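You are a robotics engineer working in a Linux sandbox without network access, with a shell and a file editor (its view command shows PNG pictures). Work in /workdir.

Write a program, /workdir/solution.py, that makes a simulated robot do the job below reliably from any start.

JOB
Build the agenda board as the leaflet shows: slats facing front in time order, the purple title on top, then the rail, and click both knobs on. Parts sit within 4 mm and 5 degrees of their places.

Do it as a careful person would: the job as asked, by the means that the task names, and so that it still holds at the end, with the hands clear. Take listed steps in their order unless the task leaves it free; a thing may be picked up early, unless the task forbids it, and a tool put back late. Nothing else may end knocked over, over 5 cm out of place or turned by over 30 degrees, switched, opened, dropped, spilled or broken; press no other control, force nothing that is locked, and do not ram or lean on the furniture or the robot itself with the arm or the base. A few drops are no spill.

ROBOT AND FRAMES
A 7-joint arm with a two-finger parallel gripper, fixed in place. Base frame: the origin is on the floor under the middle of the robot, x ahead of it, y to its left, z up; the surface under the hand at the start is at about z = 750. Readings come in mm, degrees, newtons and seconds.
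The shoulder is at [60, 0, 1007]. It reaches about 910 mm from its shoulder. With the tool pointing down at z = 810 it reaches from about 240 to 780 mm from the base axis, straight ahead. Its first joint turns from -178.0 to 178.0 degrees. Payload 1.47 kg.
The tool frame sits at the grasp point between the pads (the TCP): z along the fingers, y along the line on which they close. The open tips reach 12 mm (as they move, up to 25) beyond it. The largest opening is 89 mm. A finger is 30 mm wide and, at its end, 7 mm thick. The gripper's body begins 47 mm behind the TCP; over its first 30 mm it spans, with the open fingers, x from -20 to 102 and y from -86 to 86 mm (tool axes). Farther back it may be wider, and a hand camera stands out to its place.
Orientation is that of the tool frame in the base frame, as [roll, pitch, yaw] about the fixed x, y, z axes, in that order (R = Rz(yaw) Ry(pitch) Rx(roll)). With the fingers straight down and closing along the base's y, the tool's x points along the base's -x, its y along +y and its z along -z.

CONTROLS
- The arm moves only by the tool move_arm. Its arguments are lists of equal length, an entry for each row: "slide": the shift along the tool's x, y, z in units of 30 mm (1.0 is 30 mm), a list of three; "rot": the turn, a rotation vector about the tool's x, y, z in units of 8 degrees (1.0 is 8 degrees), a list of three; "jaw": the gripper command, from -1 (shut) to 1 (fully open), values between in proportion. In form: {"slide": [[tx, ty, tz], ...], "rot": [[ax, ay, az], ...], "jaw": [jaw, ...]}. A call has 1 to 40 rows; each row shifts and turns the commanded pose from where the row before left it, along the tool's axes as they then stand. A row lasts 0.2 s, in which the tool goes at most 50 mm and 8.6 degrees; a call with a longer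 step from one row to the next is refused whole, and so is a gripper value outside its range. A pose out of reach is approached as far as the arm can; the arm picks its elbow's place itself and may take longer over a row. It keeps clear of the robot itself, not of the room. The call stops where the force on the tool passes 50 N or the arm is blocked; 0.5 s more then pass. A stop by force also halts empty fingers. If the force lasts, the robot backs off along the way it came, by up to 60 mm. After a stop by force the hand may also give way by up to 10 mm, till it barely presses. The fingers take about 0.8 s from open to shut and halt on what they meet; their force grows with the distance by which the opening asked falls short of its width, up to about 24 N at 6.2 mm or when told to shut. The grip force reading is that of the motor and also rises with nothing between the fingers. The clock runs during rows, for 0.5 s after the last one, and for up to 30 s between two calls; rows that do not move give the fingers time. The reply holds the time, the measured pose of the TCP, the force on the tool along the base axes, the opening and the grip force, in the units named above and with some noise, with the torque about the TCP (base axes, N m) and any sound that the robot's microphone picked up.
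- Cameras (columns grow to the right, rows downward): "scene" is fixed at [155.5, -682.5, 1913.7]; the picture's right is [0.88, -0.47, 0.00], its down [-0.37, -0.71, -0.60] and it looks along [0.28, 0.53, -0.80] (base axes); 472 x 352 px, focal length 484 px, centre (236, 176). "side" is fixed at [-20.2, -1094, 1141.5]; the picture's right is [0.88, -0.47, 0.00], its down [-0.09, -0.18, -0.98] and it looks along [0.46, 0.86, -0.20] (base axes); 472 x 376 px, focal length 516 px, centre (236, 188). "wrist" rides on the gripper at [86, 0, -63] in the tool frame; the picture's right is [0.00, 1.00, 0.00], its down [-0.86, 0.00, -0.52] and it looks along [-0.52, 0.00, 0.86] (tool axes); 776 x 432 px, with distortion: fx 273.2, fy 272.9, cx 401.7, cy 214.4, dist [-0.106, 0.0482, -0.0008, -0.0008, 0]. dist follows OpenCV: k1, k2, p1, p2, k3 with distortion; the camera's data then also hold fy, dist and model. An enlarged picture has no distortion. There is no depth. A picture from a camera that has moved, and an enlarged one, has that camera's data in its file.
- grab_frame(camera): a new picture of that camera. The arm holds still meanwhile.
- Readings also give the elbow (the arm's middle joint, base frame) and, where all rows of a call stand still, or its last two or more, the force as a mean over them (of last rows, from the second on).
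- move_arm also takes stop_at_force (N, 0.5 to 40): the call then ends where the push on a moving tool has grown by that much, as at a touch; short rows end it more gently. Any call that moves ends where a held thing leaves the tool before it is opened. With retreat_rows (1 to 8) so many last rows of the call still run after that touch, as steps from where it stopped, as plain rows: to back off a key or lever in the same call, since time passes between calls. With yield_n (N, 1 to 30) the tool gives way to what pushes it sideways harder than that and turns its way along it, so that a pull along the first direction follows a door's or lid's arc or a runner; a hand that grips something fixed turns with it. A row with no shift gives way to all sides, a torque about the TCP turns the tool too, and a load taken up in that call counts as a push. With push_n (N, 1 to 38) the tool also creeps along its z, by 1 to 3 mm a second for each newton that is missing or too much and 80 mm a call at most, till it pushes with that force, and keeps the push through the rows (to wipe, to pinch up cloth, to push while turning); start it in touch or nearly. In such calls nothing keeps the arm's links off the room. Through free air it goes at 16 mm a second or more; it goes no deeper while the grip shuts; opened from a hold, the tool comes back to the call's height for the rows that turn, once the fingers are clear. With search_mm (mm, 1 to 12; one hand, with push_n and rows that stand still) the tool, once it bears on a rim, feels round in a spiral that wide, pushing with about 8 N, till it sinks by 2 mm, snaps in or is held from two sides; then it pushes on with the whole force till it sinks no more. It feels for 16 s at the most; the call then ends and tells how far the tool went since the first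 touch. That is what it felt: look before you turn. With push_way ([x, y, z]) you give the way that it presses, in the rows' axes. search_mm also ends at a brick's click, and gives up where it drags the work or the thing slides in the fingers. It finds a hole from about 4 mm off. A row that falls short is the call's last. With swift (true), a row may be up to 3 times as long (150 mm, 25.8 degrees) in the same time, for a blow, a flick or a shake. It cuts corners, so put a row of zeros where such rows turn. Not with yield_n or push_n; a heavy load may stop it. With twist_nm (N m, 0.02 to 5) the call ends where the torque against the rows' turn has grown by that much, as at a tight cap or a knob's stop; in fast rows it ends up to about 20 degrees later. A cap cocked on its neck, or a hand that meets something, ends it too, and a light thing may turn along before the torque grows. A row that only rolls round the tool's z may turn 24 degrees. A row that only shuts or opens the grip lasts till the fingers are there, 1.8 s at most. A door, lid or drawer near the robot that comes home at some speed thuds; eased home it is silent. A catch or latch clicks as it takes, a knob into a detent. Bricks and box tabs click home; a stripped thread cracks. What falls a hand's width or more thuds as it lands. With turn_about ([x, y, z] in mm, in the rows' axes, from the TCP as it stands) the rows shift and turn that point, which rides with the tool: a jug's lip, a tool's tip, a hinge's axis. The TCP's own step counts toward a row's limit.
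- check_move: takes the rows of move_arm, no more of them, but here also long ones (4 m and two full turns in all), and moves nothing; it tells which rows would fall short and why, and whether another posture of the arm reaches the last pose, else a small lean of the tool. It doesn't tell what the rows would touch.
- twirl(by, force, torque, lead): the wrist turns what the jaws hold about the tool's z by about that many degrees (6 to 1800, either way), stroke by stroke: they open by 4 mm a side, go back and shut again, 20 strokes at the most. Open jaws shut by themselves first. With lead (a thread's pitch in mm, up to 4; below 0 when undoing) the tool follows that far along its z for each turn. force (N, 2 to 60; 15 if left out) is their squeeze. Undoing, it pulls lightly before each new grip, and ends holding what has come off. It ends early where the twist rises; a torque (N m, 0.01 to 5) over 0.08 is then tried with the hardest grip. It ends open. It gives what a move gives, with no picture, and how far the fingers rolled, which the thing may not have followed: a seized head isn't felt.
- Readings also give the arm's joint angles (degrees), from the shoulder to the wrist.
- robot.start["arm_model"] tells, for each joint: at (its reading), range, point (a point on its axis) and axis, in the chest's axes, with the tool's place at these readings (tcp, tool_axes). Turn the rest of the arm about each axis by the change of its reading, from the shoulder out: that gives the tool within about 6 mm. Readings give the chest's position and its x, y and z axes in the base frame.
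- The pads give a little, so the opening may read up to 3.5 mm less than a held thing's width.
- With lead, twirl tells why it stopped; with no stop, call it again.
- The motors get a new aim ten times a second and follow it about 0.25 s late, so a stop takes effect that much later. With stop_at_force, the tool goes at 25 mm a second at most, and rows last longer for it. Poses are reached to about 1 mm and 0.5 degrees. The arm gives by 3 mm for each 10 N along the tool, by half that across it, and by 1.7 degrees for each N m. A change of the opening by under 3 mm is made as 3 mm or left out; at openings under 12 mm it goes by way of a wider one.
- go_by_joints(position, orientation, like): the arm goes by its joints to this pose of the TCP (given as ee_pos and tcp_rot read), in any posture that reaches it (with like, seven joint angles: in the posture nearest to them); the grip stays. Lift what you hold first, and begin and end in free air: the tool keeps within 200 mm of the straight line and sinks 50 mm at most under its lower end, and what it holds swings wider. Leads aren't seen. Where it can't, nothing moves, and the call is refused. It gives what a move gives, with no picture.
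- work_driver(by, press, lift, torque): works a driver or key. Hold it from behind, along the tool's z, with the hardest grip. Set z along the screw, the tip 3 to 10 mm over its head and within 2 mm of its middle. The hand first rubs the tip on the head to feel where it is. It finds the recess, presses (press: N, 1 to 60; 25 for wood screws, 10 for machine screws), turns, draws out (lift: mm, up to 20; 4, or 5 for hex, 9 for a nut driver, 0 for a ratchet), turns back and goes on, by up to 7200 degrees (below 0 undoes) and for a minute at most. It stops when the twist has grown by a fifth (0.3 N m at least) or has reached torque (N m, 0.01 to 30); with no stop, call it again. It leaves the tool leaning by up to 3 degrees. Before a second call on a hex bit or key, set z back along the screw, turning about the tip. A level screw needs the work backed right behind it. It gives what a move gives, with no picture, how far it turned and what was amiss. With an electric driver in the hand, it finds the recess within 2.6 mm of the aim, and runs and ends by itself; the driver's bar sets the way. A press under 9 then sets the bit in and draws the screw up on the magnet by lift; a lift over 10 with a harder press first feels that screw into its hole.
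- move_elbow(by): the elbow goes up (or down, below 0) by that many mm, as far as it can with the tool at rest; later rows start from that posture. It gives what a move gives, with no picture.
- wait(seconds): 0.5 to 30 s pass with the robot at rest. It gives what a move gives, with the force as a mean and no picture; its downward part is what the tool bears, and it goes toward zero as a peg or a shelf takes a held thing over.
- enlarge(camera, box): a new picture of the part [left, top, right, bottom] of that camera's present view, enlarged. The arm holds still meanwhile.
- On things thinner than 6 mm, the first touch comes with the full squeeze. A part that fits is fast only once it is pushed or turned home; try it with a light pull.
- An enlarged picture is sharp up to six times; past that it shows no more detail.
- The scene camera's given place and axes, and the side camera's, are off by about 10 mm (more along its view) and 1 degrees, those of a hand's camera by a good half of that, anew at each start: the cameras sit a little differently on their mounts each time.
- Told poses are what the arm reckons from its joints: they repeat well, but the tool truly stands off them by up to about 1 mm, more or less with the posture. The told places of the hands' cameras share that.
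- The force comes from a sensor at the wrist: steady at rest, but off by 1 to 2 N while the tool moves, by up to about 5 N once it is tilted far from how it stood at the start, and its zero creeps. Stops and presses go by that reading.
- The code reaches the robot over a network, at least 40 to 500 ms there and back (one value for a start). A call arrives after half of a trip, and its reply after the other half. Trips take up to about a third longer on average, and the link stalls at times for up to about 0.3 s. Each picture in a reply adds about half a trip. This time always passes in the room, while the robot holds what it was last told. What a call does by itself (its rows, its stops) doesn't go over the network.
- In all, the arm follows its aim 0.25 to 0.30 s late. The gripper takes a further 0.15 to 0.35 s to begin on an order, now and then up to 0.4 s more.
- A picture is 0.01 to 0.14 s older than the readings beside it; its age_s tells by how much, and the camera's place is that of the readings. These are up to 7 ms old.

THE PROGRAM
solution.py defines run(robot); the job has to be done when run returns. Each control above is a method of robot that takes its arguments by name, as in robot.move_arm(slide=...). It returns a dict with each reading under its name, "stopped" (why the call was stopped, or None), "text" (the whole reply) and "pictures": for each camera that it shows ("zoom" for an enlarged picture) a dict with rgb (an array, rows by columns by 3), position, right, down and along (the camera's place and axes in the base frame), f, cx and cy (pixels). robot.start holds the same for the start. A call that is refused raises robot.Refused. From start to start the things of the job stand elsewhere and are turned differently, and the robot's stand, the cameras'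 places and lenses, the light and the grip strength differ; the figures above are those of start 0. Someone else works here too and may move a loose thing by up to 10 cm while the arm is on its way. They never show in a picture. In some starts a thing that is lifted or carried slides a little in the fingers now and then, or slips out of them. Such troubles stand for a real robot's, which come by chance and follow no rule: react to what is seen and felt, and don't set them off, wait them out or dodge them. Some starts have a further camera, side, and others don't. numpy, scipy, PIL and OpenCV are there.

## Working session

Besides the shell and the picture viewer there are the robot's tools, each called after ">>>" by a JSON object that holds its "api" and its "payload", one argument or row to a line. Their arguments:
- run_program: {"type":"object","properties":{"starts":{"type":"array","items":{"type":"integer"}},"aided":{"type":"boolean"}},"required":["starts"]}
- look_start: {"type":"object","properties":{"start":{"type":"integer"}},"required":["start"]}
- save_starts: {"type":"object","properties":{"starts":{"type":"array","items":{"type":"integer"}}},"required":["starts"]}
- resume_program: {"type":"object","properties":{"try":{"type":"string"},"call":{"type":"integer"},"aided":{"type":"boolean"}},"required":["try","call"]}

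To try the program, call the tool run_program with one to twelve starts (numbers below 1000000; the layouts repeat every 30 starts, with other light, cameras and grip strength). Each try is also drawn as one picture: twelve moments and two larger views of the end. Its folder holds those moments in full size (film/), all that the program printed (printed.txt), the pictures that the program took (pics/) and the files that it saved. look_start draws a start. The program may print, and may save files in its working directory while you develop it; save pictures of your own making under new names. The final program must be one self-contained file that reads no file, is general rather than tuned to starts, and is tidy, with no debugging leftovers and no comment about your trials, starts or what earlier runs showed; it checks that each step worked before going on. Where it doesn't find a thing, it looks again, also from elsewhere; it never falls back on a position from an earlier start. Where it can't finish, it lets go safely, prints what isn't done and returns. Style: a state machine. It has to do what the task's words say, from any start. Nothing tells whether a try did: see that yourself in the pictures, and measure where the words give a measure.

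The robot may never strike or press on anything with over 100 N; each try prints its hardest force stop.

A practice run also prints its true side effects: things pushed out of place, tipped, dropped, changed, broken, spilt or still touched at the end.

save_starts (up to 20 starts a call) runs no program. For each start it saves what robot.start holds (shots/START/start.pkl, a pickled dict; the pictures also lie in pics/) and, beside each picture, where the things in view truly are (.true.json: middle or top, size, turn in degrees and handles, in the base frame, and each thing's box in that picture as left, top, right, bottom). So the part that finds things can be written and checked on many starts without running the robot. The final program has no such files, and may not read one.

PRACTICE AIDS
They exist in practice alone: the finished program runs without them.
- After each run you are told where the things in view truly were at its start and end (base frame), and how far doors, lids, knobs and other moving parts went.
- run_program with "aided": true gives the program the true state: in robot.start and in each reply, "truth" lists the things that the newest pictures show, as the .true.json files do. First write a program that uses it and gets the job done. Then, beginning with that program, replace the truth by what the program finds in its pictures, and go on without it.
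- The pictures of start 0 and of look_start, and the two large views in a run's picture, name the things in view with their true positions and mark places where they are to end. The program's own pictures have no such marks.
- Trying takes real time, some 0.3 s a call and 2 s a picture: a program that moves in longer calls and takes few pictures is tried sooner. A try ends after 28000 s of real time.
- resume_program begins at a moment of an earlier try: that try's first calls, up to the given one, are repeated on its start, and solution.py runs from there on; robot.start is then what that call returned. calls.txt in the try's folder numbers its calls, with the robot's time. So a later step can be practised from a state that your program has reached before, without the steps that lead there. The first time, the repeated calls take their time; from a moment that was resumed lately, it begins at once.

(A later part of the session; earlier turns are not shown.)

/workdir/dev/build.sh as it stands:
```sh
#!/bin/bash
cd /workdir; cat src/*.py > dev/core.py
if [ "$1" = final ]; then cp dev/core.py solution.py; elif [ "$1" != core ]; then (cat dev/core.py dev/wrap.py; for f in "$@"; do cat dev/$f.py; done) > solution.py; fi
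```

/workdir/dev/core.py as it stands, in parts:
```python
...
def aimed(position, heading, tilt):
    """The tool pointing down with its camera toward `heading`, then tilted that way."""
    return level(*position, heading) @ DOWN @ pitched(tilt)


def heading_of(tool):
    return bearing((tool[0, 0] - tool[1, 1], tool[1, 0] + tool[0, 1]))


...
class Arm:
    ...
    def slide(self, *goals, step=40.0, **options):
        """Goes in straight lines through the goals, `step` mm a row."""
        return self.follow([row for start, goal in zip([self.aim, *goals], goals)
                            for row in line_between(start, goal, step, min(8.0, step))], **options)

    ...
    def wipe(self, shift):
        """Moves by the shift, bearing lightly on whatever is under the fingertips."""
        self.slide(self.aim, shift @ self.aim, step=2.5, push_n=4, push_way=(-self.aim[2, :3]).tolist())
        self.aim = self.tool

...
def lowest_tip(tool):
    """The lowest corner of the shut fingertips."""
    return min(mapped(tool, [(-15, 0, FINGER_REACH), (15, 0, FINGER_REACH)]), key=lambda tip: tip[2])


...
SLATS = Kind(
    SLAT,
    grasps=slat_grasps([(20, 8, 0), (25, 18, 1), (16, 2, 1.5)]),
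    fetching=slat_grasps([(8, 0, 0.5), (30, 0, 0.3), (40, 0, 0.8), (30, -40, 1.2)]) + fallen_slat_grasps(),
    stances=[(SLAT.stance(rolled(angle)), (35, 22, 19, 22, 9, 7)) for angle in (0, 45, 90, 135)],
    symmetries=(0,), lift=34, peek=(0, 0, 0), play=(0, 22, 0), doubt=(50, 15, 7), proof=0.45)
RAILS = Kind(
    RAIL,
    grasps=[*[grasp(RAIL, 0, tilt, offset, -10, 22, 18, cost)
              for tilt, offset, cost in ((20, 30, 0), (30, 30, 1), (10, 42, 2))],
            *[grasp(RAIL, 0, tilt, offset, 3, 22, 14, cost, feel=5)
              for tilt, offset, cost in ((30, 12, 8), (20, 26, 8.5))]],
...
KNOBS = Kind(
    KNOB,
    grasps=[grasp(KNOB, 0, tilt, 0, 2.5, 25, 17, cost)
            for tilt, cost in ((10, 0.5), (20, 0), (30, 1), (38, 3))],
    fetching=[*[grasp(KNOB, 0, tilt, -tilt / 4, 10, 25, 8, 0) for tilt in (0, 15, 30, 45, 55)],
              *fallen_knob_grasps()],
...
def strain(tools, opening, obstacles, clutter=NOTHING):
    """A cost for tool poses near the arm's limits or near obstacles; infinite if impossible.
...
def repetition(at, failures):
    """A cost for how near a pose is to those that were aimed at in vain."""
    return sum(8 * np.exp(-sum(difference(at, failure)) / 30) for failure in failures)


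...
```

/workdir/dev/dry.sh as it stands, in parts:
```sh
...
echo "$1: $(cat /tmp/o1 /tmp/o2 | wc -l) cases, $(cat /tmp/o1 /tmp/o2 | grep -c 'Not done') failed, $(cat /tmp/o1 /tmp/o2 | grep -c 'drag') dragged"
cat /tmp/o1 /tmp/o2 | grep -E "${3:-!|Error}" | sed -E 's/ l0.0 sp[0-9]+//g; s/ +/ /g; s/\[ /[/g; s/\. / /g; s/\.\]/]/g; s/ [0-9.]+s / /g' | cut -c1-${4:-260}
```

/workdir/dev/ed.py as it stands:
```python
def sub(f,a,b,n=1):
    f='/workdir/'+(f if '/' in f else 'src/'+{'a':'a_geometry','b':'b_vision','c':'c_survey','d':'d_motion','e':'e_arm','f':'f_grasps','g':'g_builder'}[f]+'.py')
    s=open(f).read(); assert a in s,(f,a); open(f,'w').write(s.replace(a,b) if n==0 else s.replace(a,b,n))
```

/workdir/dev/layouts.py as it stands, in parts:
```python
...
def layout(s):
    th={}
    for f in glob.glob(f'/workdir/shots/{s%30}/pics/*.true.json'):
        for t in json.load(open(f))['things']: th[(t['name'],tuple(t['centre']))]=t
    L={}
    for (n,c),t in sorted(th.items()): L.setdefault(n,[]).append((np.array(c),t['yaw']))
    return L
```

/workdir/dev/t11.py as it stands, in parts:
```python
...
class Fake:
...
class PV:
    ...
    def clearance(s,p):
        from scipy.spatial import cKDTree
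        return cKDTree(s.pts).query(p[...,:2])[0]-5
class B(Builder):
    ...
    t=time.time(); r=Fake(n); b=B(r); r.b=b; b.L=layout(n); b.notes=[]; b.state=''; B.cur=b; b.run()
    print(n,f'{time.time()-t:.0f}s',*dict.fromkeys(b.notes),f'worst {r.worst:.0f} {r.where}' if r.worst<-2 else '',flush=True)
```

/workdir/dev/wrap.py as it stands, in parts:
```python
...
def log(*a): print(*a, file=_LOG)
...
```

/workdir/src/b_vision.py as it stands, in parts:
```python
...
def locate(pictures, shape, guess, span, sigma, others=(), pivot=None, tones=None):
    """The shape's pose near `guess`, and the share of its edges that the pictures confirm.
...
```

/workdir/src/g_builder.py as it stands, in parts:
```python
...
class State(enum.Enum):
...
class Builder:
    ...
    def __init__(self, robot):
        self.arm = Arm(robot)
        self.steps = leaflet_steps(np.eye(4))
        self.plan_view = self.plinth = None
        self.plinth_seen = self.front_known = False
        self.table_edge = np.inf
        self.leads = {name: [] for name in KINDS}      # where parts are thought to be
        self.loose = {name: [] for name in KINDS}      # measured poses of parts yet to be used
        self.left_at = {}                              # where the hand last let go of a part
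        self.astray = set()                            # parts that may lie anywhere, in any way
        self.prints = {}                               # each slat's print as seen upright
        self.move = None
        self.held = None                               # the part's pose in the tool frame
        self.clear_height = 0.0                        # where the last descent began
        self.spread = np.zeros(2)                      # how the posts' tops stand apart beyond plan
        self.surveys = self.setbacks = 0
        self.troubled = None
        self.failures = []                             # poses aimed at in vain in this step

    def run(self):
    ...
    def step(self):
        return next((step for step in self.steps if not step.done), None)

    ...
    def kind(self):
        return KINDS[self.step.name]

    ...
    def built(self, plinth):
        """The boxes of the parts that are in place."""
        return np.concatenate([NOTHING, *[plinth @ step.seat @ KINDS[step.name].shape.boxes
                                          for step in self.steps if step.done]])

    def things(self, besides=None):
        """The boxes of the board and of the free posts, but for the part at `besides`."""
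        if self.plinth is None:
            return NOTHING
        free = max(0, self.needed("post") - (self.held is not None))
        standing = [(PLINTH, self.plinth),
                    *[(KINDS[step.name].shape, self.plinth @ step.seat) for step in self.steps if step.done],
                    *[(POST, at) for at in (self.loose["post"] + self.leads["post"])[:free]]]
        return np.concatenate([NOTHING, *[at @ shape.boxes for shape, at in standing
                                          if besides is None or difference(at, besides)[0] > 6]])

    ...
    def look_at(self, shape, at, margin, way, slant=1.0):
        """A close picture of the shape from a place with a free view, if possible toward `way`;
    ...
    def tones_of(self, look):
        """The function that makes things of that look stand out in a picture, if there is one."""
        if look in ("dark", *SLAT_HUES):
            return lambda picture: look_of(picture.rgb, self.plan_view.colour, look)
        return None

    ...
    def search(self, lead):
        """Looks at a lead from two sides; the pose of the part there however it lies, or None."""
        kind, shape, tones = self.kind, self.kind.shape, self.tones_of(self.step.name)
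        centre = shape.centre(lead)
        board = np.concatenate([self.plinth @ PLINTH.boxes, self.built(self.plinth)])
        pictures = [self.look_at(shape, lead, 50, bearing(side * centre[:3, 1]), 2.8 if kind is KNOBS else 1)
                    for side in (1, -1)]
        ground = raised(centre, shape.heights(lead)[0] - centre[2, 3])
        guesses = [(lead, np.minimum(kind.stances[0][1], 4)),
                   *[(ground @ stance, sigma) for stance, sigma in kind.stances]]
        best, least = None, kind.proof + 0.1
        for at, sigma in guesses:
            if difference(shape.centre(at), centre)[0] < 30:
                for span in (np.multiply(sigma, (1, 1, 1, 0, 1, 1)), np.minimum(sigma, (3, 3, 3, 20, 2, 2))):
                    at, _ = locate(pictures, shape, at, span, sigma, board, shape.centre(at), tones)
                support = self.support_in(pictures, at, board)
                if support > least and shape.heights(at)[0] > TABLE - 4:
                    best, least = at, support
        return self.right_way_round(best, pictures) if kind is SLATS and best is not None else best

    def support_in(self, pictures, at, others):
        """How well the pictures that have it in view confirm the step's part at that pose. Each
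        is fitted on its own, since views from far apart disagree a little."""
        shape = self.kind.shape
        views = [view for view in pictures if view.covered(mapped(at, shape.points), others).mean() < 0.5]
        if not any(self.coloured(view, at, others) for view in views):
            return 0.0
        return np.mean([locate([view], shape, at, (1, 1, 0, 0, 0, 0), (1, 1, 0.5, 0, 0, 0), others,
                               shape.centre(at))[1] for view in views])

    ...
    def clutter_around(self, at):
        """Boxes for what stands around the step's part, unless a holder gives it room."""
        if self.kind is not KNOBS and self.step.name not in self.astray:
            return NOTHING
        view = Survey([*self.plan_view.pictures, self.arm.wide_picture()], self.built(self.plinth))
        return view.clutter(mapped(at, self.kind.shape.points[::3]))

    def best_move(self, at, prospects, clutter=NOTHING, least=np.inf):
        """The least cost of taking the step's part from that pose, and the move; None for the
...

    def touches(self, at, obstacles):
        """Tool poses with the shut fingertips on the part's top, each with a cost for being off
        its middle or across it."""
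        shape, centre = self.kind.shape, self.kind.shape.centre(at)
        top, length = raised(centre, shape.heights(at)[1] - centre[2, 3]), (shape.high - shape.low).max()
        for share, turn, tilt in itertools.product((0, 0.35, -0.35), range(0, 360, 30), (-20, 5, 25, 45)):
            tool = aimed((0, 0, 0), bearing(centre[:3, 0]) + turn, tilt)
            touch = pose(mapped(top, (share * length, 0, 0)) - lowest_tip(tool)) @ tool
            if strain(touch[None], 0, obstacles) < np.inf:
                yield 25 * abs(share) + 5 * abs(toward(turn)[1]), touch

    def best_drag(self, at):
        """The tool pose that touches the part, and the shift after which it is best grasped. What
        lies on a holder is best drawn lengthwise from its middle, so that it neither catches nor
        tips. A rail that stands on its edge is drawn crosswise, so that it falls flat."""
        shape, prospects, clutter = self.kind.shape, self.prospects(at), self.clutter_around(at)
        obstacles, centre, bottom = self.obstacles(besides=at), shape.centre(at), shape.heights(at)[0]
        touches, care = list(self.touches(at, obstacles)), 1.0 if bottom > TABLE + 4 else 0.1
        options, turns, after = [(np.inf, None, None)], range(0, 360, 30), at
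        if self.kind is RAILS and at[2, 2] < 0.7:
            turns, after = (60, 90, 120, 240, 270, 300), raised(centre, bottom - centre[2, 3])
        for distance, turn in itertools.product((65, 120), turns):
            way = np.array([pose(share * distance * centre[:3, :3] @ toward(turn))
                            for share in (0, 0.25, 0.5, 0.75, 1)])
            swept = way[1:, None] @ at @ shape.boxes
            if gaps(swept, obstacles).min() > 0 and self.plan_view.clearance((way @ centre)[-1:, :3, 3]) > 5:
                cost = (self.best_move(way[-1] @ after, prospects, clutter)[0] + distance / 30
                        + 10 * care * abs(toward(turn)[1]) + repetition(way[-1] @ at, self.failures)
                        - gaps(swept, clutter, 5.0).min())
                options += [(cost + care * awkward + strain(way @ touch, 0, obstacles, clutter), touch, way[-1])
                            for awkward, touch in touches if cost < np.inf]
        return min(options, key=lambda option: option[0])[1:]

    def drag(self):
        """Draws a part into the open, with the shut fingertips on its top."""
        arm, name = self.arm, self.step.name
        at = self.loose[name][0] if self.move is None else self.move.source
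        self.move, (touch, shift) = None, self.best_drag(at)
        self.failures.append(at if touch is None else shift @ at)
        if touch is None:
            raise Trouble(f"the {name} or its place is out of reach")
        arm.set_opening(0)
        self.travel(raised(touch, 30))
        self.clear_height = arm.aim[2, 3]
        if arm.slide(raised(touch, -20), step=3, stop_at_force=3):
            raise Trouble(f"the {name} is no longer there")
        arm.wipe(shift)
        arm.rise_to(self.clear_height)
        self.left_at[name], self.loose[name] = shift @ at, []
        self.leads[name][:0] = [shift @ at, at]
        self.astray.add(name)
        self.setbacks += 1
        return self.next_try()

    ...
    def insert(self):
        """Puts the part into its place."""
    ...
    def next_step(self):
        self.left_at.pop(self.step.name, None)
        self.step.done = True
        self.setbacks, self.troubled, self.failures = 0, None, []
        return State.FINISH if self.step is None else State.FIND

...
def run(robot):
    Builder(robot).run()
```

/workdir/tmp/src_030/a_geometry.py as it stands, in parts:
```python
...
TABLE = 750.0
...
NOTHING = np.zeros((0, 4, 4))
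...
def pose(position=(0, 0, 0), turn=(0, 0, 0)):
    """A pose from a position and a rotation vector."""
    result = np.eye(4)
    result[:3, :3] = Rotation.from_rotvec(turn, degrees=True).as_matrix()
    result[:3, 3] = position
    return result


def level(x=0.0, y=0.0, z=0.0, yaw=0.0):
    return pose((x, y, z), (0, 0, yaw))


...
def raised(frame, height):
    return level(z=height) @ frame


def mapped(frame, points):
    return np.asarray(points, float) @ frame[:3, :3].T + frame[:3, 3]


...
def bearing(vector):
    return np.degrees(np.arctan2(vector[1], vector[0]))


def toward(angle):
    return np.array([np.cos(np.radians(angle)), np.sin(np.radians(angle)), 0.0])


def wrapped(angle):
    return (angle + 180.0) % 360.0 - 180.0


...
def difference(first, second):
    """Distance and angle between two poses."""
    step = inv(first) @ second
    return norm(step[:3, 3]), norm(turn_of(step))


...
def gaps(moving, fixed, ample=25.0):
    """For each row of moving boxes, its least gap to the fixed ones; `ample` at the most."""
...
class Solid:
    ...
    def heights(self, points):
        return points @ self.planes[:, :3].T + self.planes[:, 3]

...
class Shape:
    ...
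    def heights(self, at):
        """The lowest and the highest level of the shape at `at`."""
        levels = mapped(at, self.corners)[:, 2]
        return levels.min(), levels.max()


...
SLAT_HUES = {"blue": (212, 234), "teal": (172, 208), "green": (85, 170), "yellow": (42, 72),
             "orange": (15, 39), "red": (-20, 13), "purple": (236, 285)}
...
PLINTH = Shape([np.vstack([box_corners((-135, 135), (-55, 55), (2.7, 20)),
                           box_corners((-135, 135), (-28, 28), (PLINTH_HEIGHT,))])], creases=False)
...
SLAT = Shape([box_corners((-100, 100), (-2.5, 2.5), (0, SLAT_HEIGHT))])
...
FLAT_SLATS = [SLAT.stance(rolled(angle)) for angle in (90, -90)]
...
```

```bash
cd /workdir/dev && cat > /tmp/e.py <<'E'
from ed import sub
sub('g','''        self.prints = {}  ''','''        self.neighbours = NOTHING                      # boxes of the slats that stand by a fallen part
        self.prints = {}  ''')
sub('g','''        """The boxes of the board and of the free posts, but for the part at `besides`."""''',
'''        """The boxes of the board and of the known loose parts, but for the part at `besides`."""''')
sub('g','''        return np.concatenate([NOTHING, *[at @ shape.boxes for shape, at in standing
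                                          if besides is None or difference(at, besides)[0] > 6]])''',
'''        return np.concatenate([self.neighbours, *[at @ shape.boxes for shape, at in standing
                                                  if besides is None or difference(at, besides)[0] > 6]])''')
sub('g','''        board = np.concatenate([self.plinth @ PLINTH.boxes, self.built(self.plinth)])
        pictures = [self.look_at(shape, lead, 50, bearing(side * centre[:3, 1]), 2.8 if kind is KNOBS else 1)
                    for side in (1, -1)]
''','''        pictures = [self.look_at(shape, lead, 50, bearing(side * centre[:3, 1]), 2.8 if kind is KNOBS else 1)
                    for side in (1, -1)]
        self.neighbours = self.standing_slats(pictures)
        others = np.concatenate([self.plinth @ PLINTH.boxes, self.built(self.plinth), self.neighbours])
''')
sub('g','''span, sigma, board, shape.centre(at), tones)
                support = self.support_in(pictures, at, board)
                if support > least and shape.heights(at)[0] > TABLE - 4:
''','''span, sigma, others, shape.centre(at), tones)
                support, room = self.support_in(pictures, at, others), gaps((at @ shape.boxes)[None], self.neighbours)
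                if support > least and min(room[0], shape.heights(at)[0] - TABLE + 1) > -3:
''')
sub('g','''    def support_in(self''','''    def standing_slats(self, pictures):
        """The boxes of the later steps' slats, as far as the pictures show them in their rack."""
        fits = [locate(pictures, SLAT, lead, (20, 8, 0, 0, 0, 3), (20, 8, 0.7, 2, 0.2, 3),
                       tones=self.tones_of(name))
                for name in filter(self.needed, SLAT_HUES) if name != self.step.name
                for lead in self.leads[name][:1]]
        return np.concatenate([NOTHING, *[at @ SLAT.boxes for at, support in fits if support > 0.55]])

    def support_in(self''')
sub('g','''        self.setbacks, self.troubled, self.failures = 0, None, []''','''        self.setbacks, self.troubled, self.failures, self.neighbours = 0, None, [], NOTHING''')
s=open('/workdir/src/g_builder.py').read()
a=s.index('    def touches(self'); b=s.index('    def drag(self):')
new='''    def touches(self, at, obstacles):
        """Tool poses with the shut fingertips on the part's top, each with a cost for being off
        its middle or across it."""
        shape, centre = self.kind.shape, self.kind.shape.centre(at)
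        top, length = raised(centre, shape.heights(at)[1] - centre[2, 3]), (shape.high - shape.low).max()
        spots = [(0, 0, 0), (0.35 * length, 0, 0), (-0.35 * length, 0, 0)]
        if self.kind is SLATS:
            spots += [(0, 5, 0), (0, -5, 0)]
        for spot, turn, tilt in itertools.product(spots, range(0, 360, 30), (-20, 5, 25, 45)):
            tool = aimed((0, 0, 0), bearing(centre[:3, 0]) + turn, tilt)
            touch = pose(mapped(top, spot) - lowest_tip(tool)) @ tool
            if strain(touch[None], 0, obstacles) < np.inf:
                yield norm(spot) / 70 + abs(toward(turn)[1]), touch

    def best_drag(self, at):
        """The tool pose that touches the part, and the shift after which it is best grasped. What
        lies on a holder is drawn lengthwise from its middle if it can be, so that it neither
        catches nor tips. A rail that stands on its edge is drawn crosswise, so that it falls flat."""
        shape, prospects, clutter = self.kind.shape, self.prospects(at), self.clutter_around(at)
        obstacles, centre, bottom = self.obstacles(besides=at), shape.centre(at), shape.heights(at)[0]
        touches, propped = list(self.touches(at, obstacles)), bottom > TABLE + 4
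        care, turns, after = 60.0 if propped else 1.0, range(0, 360, 30), at
        if self.kind is RAILS and at[2, 2] < 0.7:
            turns, after = (60, 90, 120, 240, 270, 300), raised(centre, bottom - centre[2, 3])
        best, least = (None, None), np.inf
        for distance, turn in itertools.product((65, 120), turns):
            way = np.array([pose(share * distance * centre[:3, :3] @ toward(turn))
                            for share in (0, 0.25, 0.5, 0.75, 1)])
            swept, end = way[1:, None] @ at @ shape.boxes, (way[-1] @ centre)[:3, 3]
            inward = propped and abs(end[1]) < abs(centre[1, 3])
            if gaps(swept, obstacles).min() < -2 or not (inward or self.plan_view.clearance(end[None]) > 5):
                continue
            cost = (self.best_move(way[-1] @ after, prospects, clutter)[0] + distance / 30
                    + care * abs(toward(turn)[1]) + repetition(way[-1] @ at, self.failures)
                    - gaps(swept, clutter, 5.0).min())
            for awkward, touch in touches:
                if cost + care * awkward < least:
                    total = cost + care * awkward + strain(way @ touch, 0, obstacles, clutter)
                    if total < least:
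                        best, least = (touch, way[-1]), total
        return best

'''
open('/workdir/src/g_builder.py','w').write(s[:a]+new+s[b:])
sub('e','''        self.slide(self.aim, shift @ self.aim, step=2.5, push_n=4, push_way=(-self.aim[2, :3]).tolist())''',
'''        self.slide(shift @ self.aim, step=2.5, push_n=float(np.clip(3.5 - self.load, 2, 9)),
                   push_way=(-self.aim[2, :3]).tolist())''')
E
PYTHONPATH=. python /tmp/e.py && ./build.sh exp4 && sed -n 95,130p ../src/a_geometry.py; cat > t46.py <<'E'
# dry run: slats with their true neighbours as obstacles; optionally flat beside a neighbour
from t11 import *
mode=sys.argv[1]; rng=np.random.default_rng(int(sys.argv[2]))
class S(B):
    def survey(s):
        if s.surveys: return State.FINISH
        B.survey(s); s.surveys=1
        k=2 if mode=='up' else int(rng.integers(2,6))
        for st in s.steps[:k]: st.done=True; s.leads[st.name].pop(0)
        s.front_known=True
        if mode=='up': s.steps=s.steps[:9]; return State.FIND
        s.rest=[st.name for st in s.steps[k+1:9]]; s.steps=s.steps[:k+1]; name=s.step.name; src=s.leads[name].pop(0)
        y=rng.choice((-1,1))*rng.uniform(9,19.5)
        s.leads[name].insert(0,src@level(0,y,8)@FLAT_SLATS[rng.integers(2)]); s.astray.add(name); s.notes.append(f'{name} y{y:.0f}')
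        return State.FIND
    def find(s):
        names=[st.name for st in s.steps if not st.done and st is not s.step] if mode=='up' else s.rest
        s.neighbours=np.concatenate([NOTHING,*[s.leads[n][0]@SLAT.boxes for n in names]]); return B.find(s)
    def best_drag(s,at):
        a,b=B.best_drag(s,at)
        if a is not None: c=SLAT.centre(at); s.notes.append(f'[rel {b[:3,3]@c[:3,:2]} h{wrapped(heading_of(a)-bearing(c[:3,0])):.0f} at{mapped(inv(c),lowest_tip(a))[:2]}]')
        return a,b
for n in range(int(sys.argv[3]),30,int(sys.argv[4])):
    t=time.time(); r=Fake(n); b=S(r); r.b=b; b.L=layout(n); b.notes=[]; b.state=''; B.cur=b; b.run()
    print(n,f'{time.time()-t:.0f}s',*dict.fromkeys(b.notes),f'worst {r.worst:.0f} {r.where}' if r.worst<-2 else '',flush=True)
E
(timeout 500 python t46.py up 0 0 1 > /tmp/o1 2>&1 & timeout 500 python t46.py flat 1 0 1 > /tmp/o2 2>&1; wait); cat /tmp/o1 | awk 'NF>2' | cut -c1-220; echo; cat /tmp/o2 | sed -E 's/ +/ /g' | cut -c1-220
```

```text
def across(vectors, axes):
    """Unit vectors along the part of `vectors` that is square to the unit vectors `axes`."""
    return unit(vectors - (vectors * axes).sum(axis=-1, keepdims=True) * axes)


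def box(x, y, z):
    """A box, as the matrix that maps the cube from -1 to 1 onto these three ranges."""
    ranges = np.array([x, y, z], float)
    result = np.diag([*np.ptp(ranges, axis=1) / 2, 1.0])
    result[:3, 3] = ranges.mean(axis=1)
    return result


def grown(boxes, margin):
    boxes = np.array(boxes)
    boxes[:, :3, :3] *= 1 + margin / norm(boxes[:, :3, :3], axis=1, keepdims=True)
    return boxes


def gaps(moving, fixed, ample=25.0):
    """For each row of moving boxes, its least gap to the fixed ones; `ample` at the most."""
    extents = (np.abs(moving[..., None, :3, :3]).sum(axis=-1) + np.abs(fixed[:, :3, :3]).sum(axis=-1))
    near = (np.abs(moving[..., None, :3, 3] - fixed[:, :3, 3]) < extents + ample).all(axis=-1)
    rows, columns, partners = np.nonzero(near)
    first, second = moving[rows, columns, :3], fixed[partners, :3]
    edges = np.concatenate([first[..., :3], second[..., :3]], axis=-1)
    sides = unit(edges.transpose(0, 2, 1))
    crossed = np.cross(sides[:, :3, None], sides[:, None, 3:]).reshape(-1, 9, 3)
    axes = unit(np.concatenate([sides, crossed + 1e-6 * sides[:, :1]], axis=1))
    apart = np.abs(axes @ (first - second)[..., 3:])[..., 0] - np.abs(axes @ edges).sum(axis=-1)
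    least = np.full(len(moving), ample)
    np.minimum.at(least, rows, apart.max(axis=1, initial=-np.inf))
    return least


def headroom(boxes, fixed, least):
0 2s orange(t25 o18 l8 sp46) 
1 2s orange(t20 o8 l-8 sp61) 
2 3s teal*(t8 o0 l0 sp54) @[ 420. -320.  750.]z1 0.7s 
3 6s blue*(t8 o0 l0 sp74) @[380.  40. 750.]z1 1.0s 
4 3s red(t16 o2 l-8 sp93) 
5 2s teal(t20 o8 l8 sp16) 
8 9s teal*(t30 o0 l0 sp51) @[ 540. -360.  750.]z1 0.6s yellow*(t20 o8 l0 sp80) red*(t20 o8 l0 sp53) 
10 3s teal*(t20 o8 l4 sp59) @[ 380. -120.  750.]z1 0.7s 
13 2s yellow(t20 o8 l8 sp21) red(t16 o2 l-8 sp21) 
14 5s teal*(t8 o0 l8 sp11) @[ 380. -120.  750.]z1 0.6s 
16 2s teal(t20 o8 l8 sp16) 
17 2s teal(t20 o8 l16 sp1) red(t20 o8 l8 sp0) 
18 5s teal*(t8 o0 l4 sp17) @[ 620. -360.  750.]z1 1.0s yellow(t20 o8 l8 sp7) red*(t8 o0 l0 sp29) @[ 620. -360.  750.]z1 0.9s 
20 6s teal*(t20 o8 l0 sp40) @[380.  40. 750.]z1 1.1s yellow(t20 o8 l8 sp15) red*(t20 o8 l0 sp68) @[380.  40. 750.]z1 1.3s 
22 2s teal(t20 o8 l-4 sp3) 
25 3s teal(t20 o8 l8 sp20) 

0 1s teal y19 teal*(t90 o30 l0.0 sp47) @[497. 94. 958.]z0 0.4s 
1 2s blue y12 drag [ 34. -55.] t20 0.7s [rel [65. 0.] h0 at[0. 0.]] blue*(t90 o76 l0.0 sp61) @[529. 198. 958.]z0 0.6s 
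2 3s yellow y-18 yellow*(t90 o30 l0.0 sp113) @[622. 276. 958.]z0 1.1s yellow*(t40 o0 l0 sp88) @[ 620. -360. 750.]z1 1.2s 
3 2s teal y9 teal*(t90 o30 l0.0 sp37) @[559. 276. 958.]z0 0.8s 
4 3s yellow y15 drag [-28. 58.] t5 0.9s [rel [-56. -33.] h0 at[0. 0.]] yellow*(t90 o30 l0.0 sp103) @[588. 178. 958.]z0 0.7s 
5 4s teal y-12 drag [ 0. -65.] t25 1.5s [rel [65. 0.] h-180 at[0. 0.]] teal*(t90 o76 l0.0 sp39) @[492. 126. 958.]z0 0.6s 
6 3s blue y-10 drag [ 8. -65.] t5 0.6s [rel [65. -0.] h-180 at[0. 0.]] blue*(t90 o76 l0.0 sp77) @[576. 143. 958.]z0 0.8s 
7 1s teal y12 teal*(t90 o54 l0.0 sp14) @[615. 158. 958.]z0 0.6s 
8 3s blue y12 drag [ -2. -65.] t25 1.1s [rel [65. 0.] h-180 at[-0. 0.]] blue*(t90 o76 l0.0 sp88) @[524. 127. 958.]z0 0.5s 
9 2s teal y-19 drag [ 14. -64.] t25 1.1s [rel [65. 0.] h-180 at[-0. 5.]] teal*(t90 o76 l0.0 sp62) @[419. 46. 958.]z0 0.4s 
10 12s blue y15 nodrag !DRAG: the blue or its place is out of reach !Not done: blue 
11 1s teal y19 teal*(t90 o54 l0.0 sp16) @[580. 11. 958.]z0 0.4s 
12 1s teal y10 teal*(t90 o31 l0.0 sp21) @[591. 63. 958.]z0 0.5s 
13 3s green y-15 drag [ 3. -65.] t5 0.9s [rel [65. 0.] h-180 at[0. 0.]] green*(t90 o76 l0.0 sp79) @[642. 176. 958.]z0 0.4s 
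14 3s yellow y9 drag [-31. -57.] t20 0.8s [rel [ 56. -33.] h0 at[0. 0.]] yellow*(t90 o30 l0.0 sp102) @[517. 226. 958.]z0 0.6s 
15 2s green y10 drag [ -8. -65.] t5 0.7s [rel [65. 0.] h-180 at[0. 0.]] green*(t90 o75 l0.0 sp97) @[476. 26. 958.]z0 0.5s 
16 1s teal y18 teal*(t90 o30 l0.0 sp46) @[482. -13. 958.]z0 0.3s 
17 4s green y18 drag [-37. 53.] t20 1.8s [rel [-65. 0.] h0 at[-0. -5.]] green*(t90 o76 l0.0 sp72) @[505. 145. 958.]z0 0.7s 
18 3s green y14 drag [ 7. -65.] t5 1.0s [rel [65. -0.] h-180 at[-0. 0.]] green*(t90 o76 l0.0 sp25) @[618. 273. 958.]z0 0.8s 
19 1s yellow y-18 yellow*(t90 o30 l0.0 sp102) @[544. 24. 958.]z0 0.5s 
20 3s blue y17 drag [ 39. 113.] t25 0.8s [rel [-120. 0.] h-180 at[ 0. -5.]] blue*(t90 o30 l0.0 sp18) @[619. 68. 958.]z0 0.7s 
21 2s blue y11 drag [ -7. -65.] t5 0.5s [rel [65. 0.] h-180 at[0. 0.]] blue*(t90 o75 l0.0 sp102) @[680. 125. 958.]z0 0.6s 
22 2s teal y-18 drag [38. 53.] t5 0.6s [rel [-65. 0.] h-180 at[0. 5.]] teal*(t90 o76 l0.0 sp26) @[521. 166. 958.]z0 0.7s 
23 3s yellow y14 drag [ -3. -65.] t5 1.1s [rel [65. -0.] h-180 at[0. 0.]] yellow*(t90 o75 l0.0 sp107) @[552. 145. 958.]z0 0.6s 
24 3s green y-9 drag [ -5. -65.] t20 1.0s [rel [65. -0.] h-180 at[0. 0.]] green*(t90 o76 l0.0 sp76) @[432. 40. 958.]z0 0.4s 
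25 3s green y-18 drag [ 3. -65.] t5 1.1s [rel [65. 0.] h-180 at[-0. 5.]] green*(t90 o76 l0.0 sp78) @[481. 189. 958.]z0 0.6s 
26 1s yellow y-11 yellow*(t90 o30 l0.0 sp77) @[572. 86. 958.]z0 0.5s 
27 2s green y19 drag [-26. 59.] t20 0.6s [rel [-65. 0.] h-180 at[ 0. -5.]] green*(t90 o76 l0.0 sp72) @[557. 72. 958.]z0 0.4s 
28 1s yellow y-14 yellow*(t90 o30 l0.0 sp65) @[579. -29. 958.]z0 0.6s 
29 6s yellow y15 drag [ 14. -64.] t5 2.1s [rel [65. 0.] h-180 at[0. 0.]] yellow*(t90 o76 l0.0 sp49) @[528. 19. 958.]z0 0.5s yellow*(t40 o0 l0 sp41) @[ 380. -280. 750.]z1 0.7s 
```

```bash
cd /workdir/dev && cat > /tmp/e.py <<'E'
from ed import sub
sub('g','''        for distance, turn in itertools.product((65, 120), turns):''','''        for distance, turn in itertools.product((65, 120, 40, 15), turns):''')
sub('g','''            inward = propped and abs(end[1]) < abs(centre[1, 3])
            if gaps(swept, obstacles).min() < -2 or not (inward or self.plan_view.clearance(end[None]) > 5):
                continue
            cost = (self.best_move(way[-1] @ after, prospects, clutter)[0] + distance / 30
                    + care * abs(toward(turn)[1]) + repetition(way[-1] @ at, self.failures)
                    - gaps(swept, clutter, 5.0).min())
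''','''            if gaps(swept, obstacles).min() < -2 or not (propped or self.plan_view.clearance(end[None]) > 5):
                continue
            cost = (3 * abs(np.log(distance / 65)) + care * abs(toward(turn)[1])
                    + repetition(way[-1] @ at, self.failures) + 5 - gaps(swept, clutter, 5.0).min())
            cost += self.best_move(way[-1] @ after, prospects, clutter, least - cost)[0]
''')
sub('f','for offset in (0, 45, -45, 70, -70)','for offset in (0, 45, -45, 70, -70, 85, -85)')
E
PYTHONPATH=. python /tmp/e.py && ./build.sh exp4 && (timeout 550 python t46.py flat 1 0 1 > /tmp/o1 2>&1 & timeout 550 python t46.py flat 2 0 1 > /tmp/o2 2>&1; wait); cat /tmp/o1 /tmp/o2 | grep -E 'drag|!|Err' | sed -E 's/ +/ /g; s/ l0.0 sp[0-9]+//g; s/drag \[[^]]*\] //g' | cut -c1-200
```

```text
1 3s blue y12 t20 1.0s [rel [65. 0.] h0 at[0. 0.]] blue*(t90 o76) @[529. 198. 958.]z0 0.6s 
4 3s yellow y15 t5 1.2s [rel [-56. -33.] h0 at[0. 0.]] yellow*(t90 o30) @[588. 178. 958.]z0 0.6s 
5 2s teal y-12 t25 0.7s [rel [65. 0.] h-180 at[0. 0.]] teal*(t90 o76) @[492. 126. 958.]z0 0.4s 
6 3s blue y-10 t5 1.2s [rel [65. -0.] h-180 at[0. 0.]] blue*(t90 o76) @[576. 143. 958.]z0 0.6s 
8 2s blue y12 t25 1.0s [rel [65. 0.] h-180 at[-0. 0.]] blue*(t90 o76) @[524. 127. 958.]z0 0.4s 
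9 2s teal y-19 t25 0.9s [rel [65. 0.] h-180 at[-0. 5.]] teal*(t90 o76) @[419. 46. 958.]z0 0.4s 
10 3s blue y15 t5 1.9s [rel [ -0. -15.] h-180 at[0. 0.]] blue*(t90 o30) @[566. 183. 958.]z0 0.6s 
13 3s green y-15 t5 1.1s [rel [65. 0.] h-180 at[0. 0.]] green*(t90 o76) @[642. 176. 958.]z0 0.5s 
14 2s yellow y9 t5 0.8s [rel [40. 0.] h-180 at[0. 0.]] yellow*(t90 o89) @[517. 226. 958.]z0 0.6s 
15 3s green y10 t5 1.1s [rel [65. 0.] h-180 at[0. 0.]] green*(t90 o75) @[476. 26. 958.]z0 0.5s 
17 4s green y18 t20 1.9s [rel [-65. 0.] h0 at[-0. -5.]] green*(t90 o76) @[505. 145. 958.]z0 0.7s 
18 3s green y14 t5 1.2s [rel [65. -0.] h-180 at[-0. 0.]] green*(t90 o76) @[618. 273. 958.]z0 0.7s 
20 2s blue y17 t25 1.1s [rel [-120. 0.] h-180 at[ 0. -5.]] blue*(t90 o30) @[619. 68. 958.]z0 0.6s 
21 2s blue y11 t5 0.8s [rel [65. 0.] h-180 at[0. 0.]] blue*(t90 o75) @[680. 125. 958.]z0 0.5s 
22 3s teal y-18 t5 1.3s [rel [-65. 0.] h-180 at[0. 5.]] teal*(t90 o76) @[521. 166. 958.]z0 0.6s 
23 2s yellow y14 t5 0.9s [rel [65. -0.] h-180 at[0. 0.]] yellow*(t90 o75) @[552. 145. 958.]z0 0.5s 
24 3s green y-9 t20 1.3s [rel [65. -0.] h-180 at[0. 0.]] green*(t90 o76) @[432. 40. 958.]z0 0.3s 
25 3s green y-18 t5 1.0s [rel [65. 0.] h-180 at[-0. 5.]] green*(t90 o76) @[481. 189. 958.]z0 0.5s 
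27 2s green y19 t20 1.0s [rel [-65. 0.] h-180 at[ 0. -5.]] green*(t90 o76) @[557. 72. 958.]z0 0.4s 
29 5s yellow y15 t5 1.6s [rel [65. 0.] h-180 at[0. 0.]] yellow*(t90 o76) @[528. 19. 958.]z0 0.4s yellow*(t40 o0 l0 sp41) @[ 380. -280. 750.]z1 0.5s 
2 3s yellow y11 t5 1.1s [rel [65. 0.] h-180 at[-0. 0.]] yellow*(t90 o76) @[620. 300. 958.]z0 1.0s 
3 4s blue y16 t5 1.5s [rel [40. -0.] h-180 at[0. 0.]] blue*(t90 o89) @[559. 276. 958.]z0 0.8s 
6 3s blue y19 t25 1.0s [rel [40. -0.] h-180 at[ 0. -5.]] blue*(t90 o89) @[576. 143. 958.]z0 0.7s 
7 3s green y-11 t5 1.1s [rel [65. 0.] h-180 at[0. 0.]] green*(t90 o75) @[617. 182. 958.]z0 0.5s 
8 2s teal y-14 t25 0.6s [rel [65. 0.] h-180 at[0. 0.]] teal*(t90 o76) @[516. 149. 958.]z0 0.4s 
9 2s yellow y12 t20 0.9s [rel [65. 0.] h0 at[-0. 0.]] yellow*(t90 o76) @[427. 24. 958.]z0 0.5s 
10 2s yellow y14 t25 1.0s [rel [-56. -33.] h-180 at[0. 0.]] yellow*(t90 o30) @[566. 183. 958.]z0 0.6s 
11 3s green y10 t5 1.1s [rel [65. 0.] h-180 at[0. 0.]] green*(t90 o76) @[580. 11. 958.]z0 0.3s 
13 3s green y-16 t5 1.1s [rel [65. 0.] h-180 at[ 0. -0.]] green*(t90 o76) @[642. 176. 958.]z0 0.5s 
14 4s teal y-14 t45 2.2s [rel [65. 0.] h120 at[0. 5.]] teal*(t90 o75) @[517. 226. 958.]z0 0.6s 
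15 2s green y-14 t5 1.0s [rel [65. 0.] h-180 at[0. 0.]] green*(t90 o75) @[474. 50. 958.]z0 0.5s 
18 5s green y-14 t5 1.8s [rel [65. -0.] h-180 at[0. 0.]] green*(t90 o75) @[614. 249. 958.]z0 0.6s green*(t40 o0 l0 sp42) @[ 580. -360. 750.]z1 0.8s 
19 3s blue y-9 t5 1.5s [rel [65. -0.] h-180 at[-0. 0.]] blue*(t90 o75) @[544. 24. 958.]z0 0.4s 
20 5s green y14 t5 1.3s [rel [65. 0.] h-180 at[-0. 0.]] green*(t90 o76) @[619. 44. 958.]z0 0.6s green*(t20 o8 l0 sp117) @[380. 40. 750.]z1 1.0s 
22 3s green y15 t5 1.2s [rel [65. 0.] h-180 at[ 0. -0.]] green*(t90 o76) @[521. 166. 958.]z0 0.6s 
23 3s yellow y11 t5 1.1s [rel [65. -0.] h-180 at[0. 0.]] yellow*(t90 o75) @[552. 145. 958.]z0 0.5s 
25 3s green y-9 t5 1.3s [rel [65. 0.] h-180 at[0. 0.]] green*(t90 o76) @[481. 189. 958.]z0 0.5s 
26 3s yellow y10 t5 1.4s [rel [65. -0.] h-180 at[0. 0.]] yellow*(t90 o76) @[572. 86. 958.]z0 0.4s 
28 3s green y19 t20 1.2s [rel [-65. 0.] h-180 at[-0. -5.]] green*(t90 o76) @[575. -5. 958.]z0 0.5s 
```

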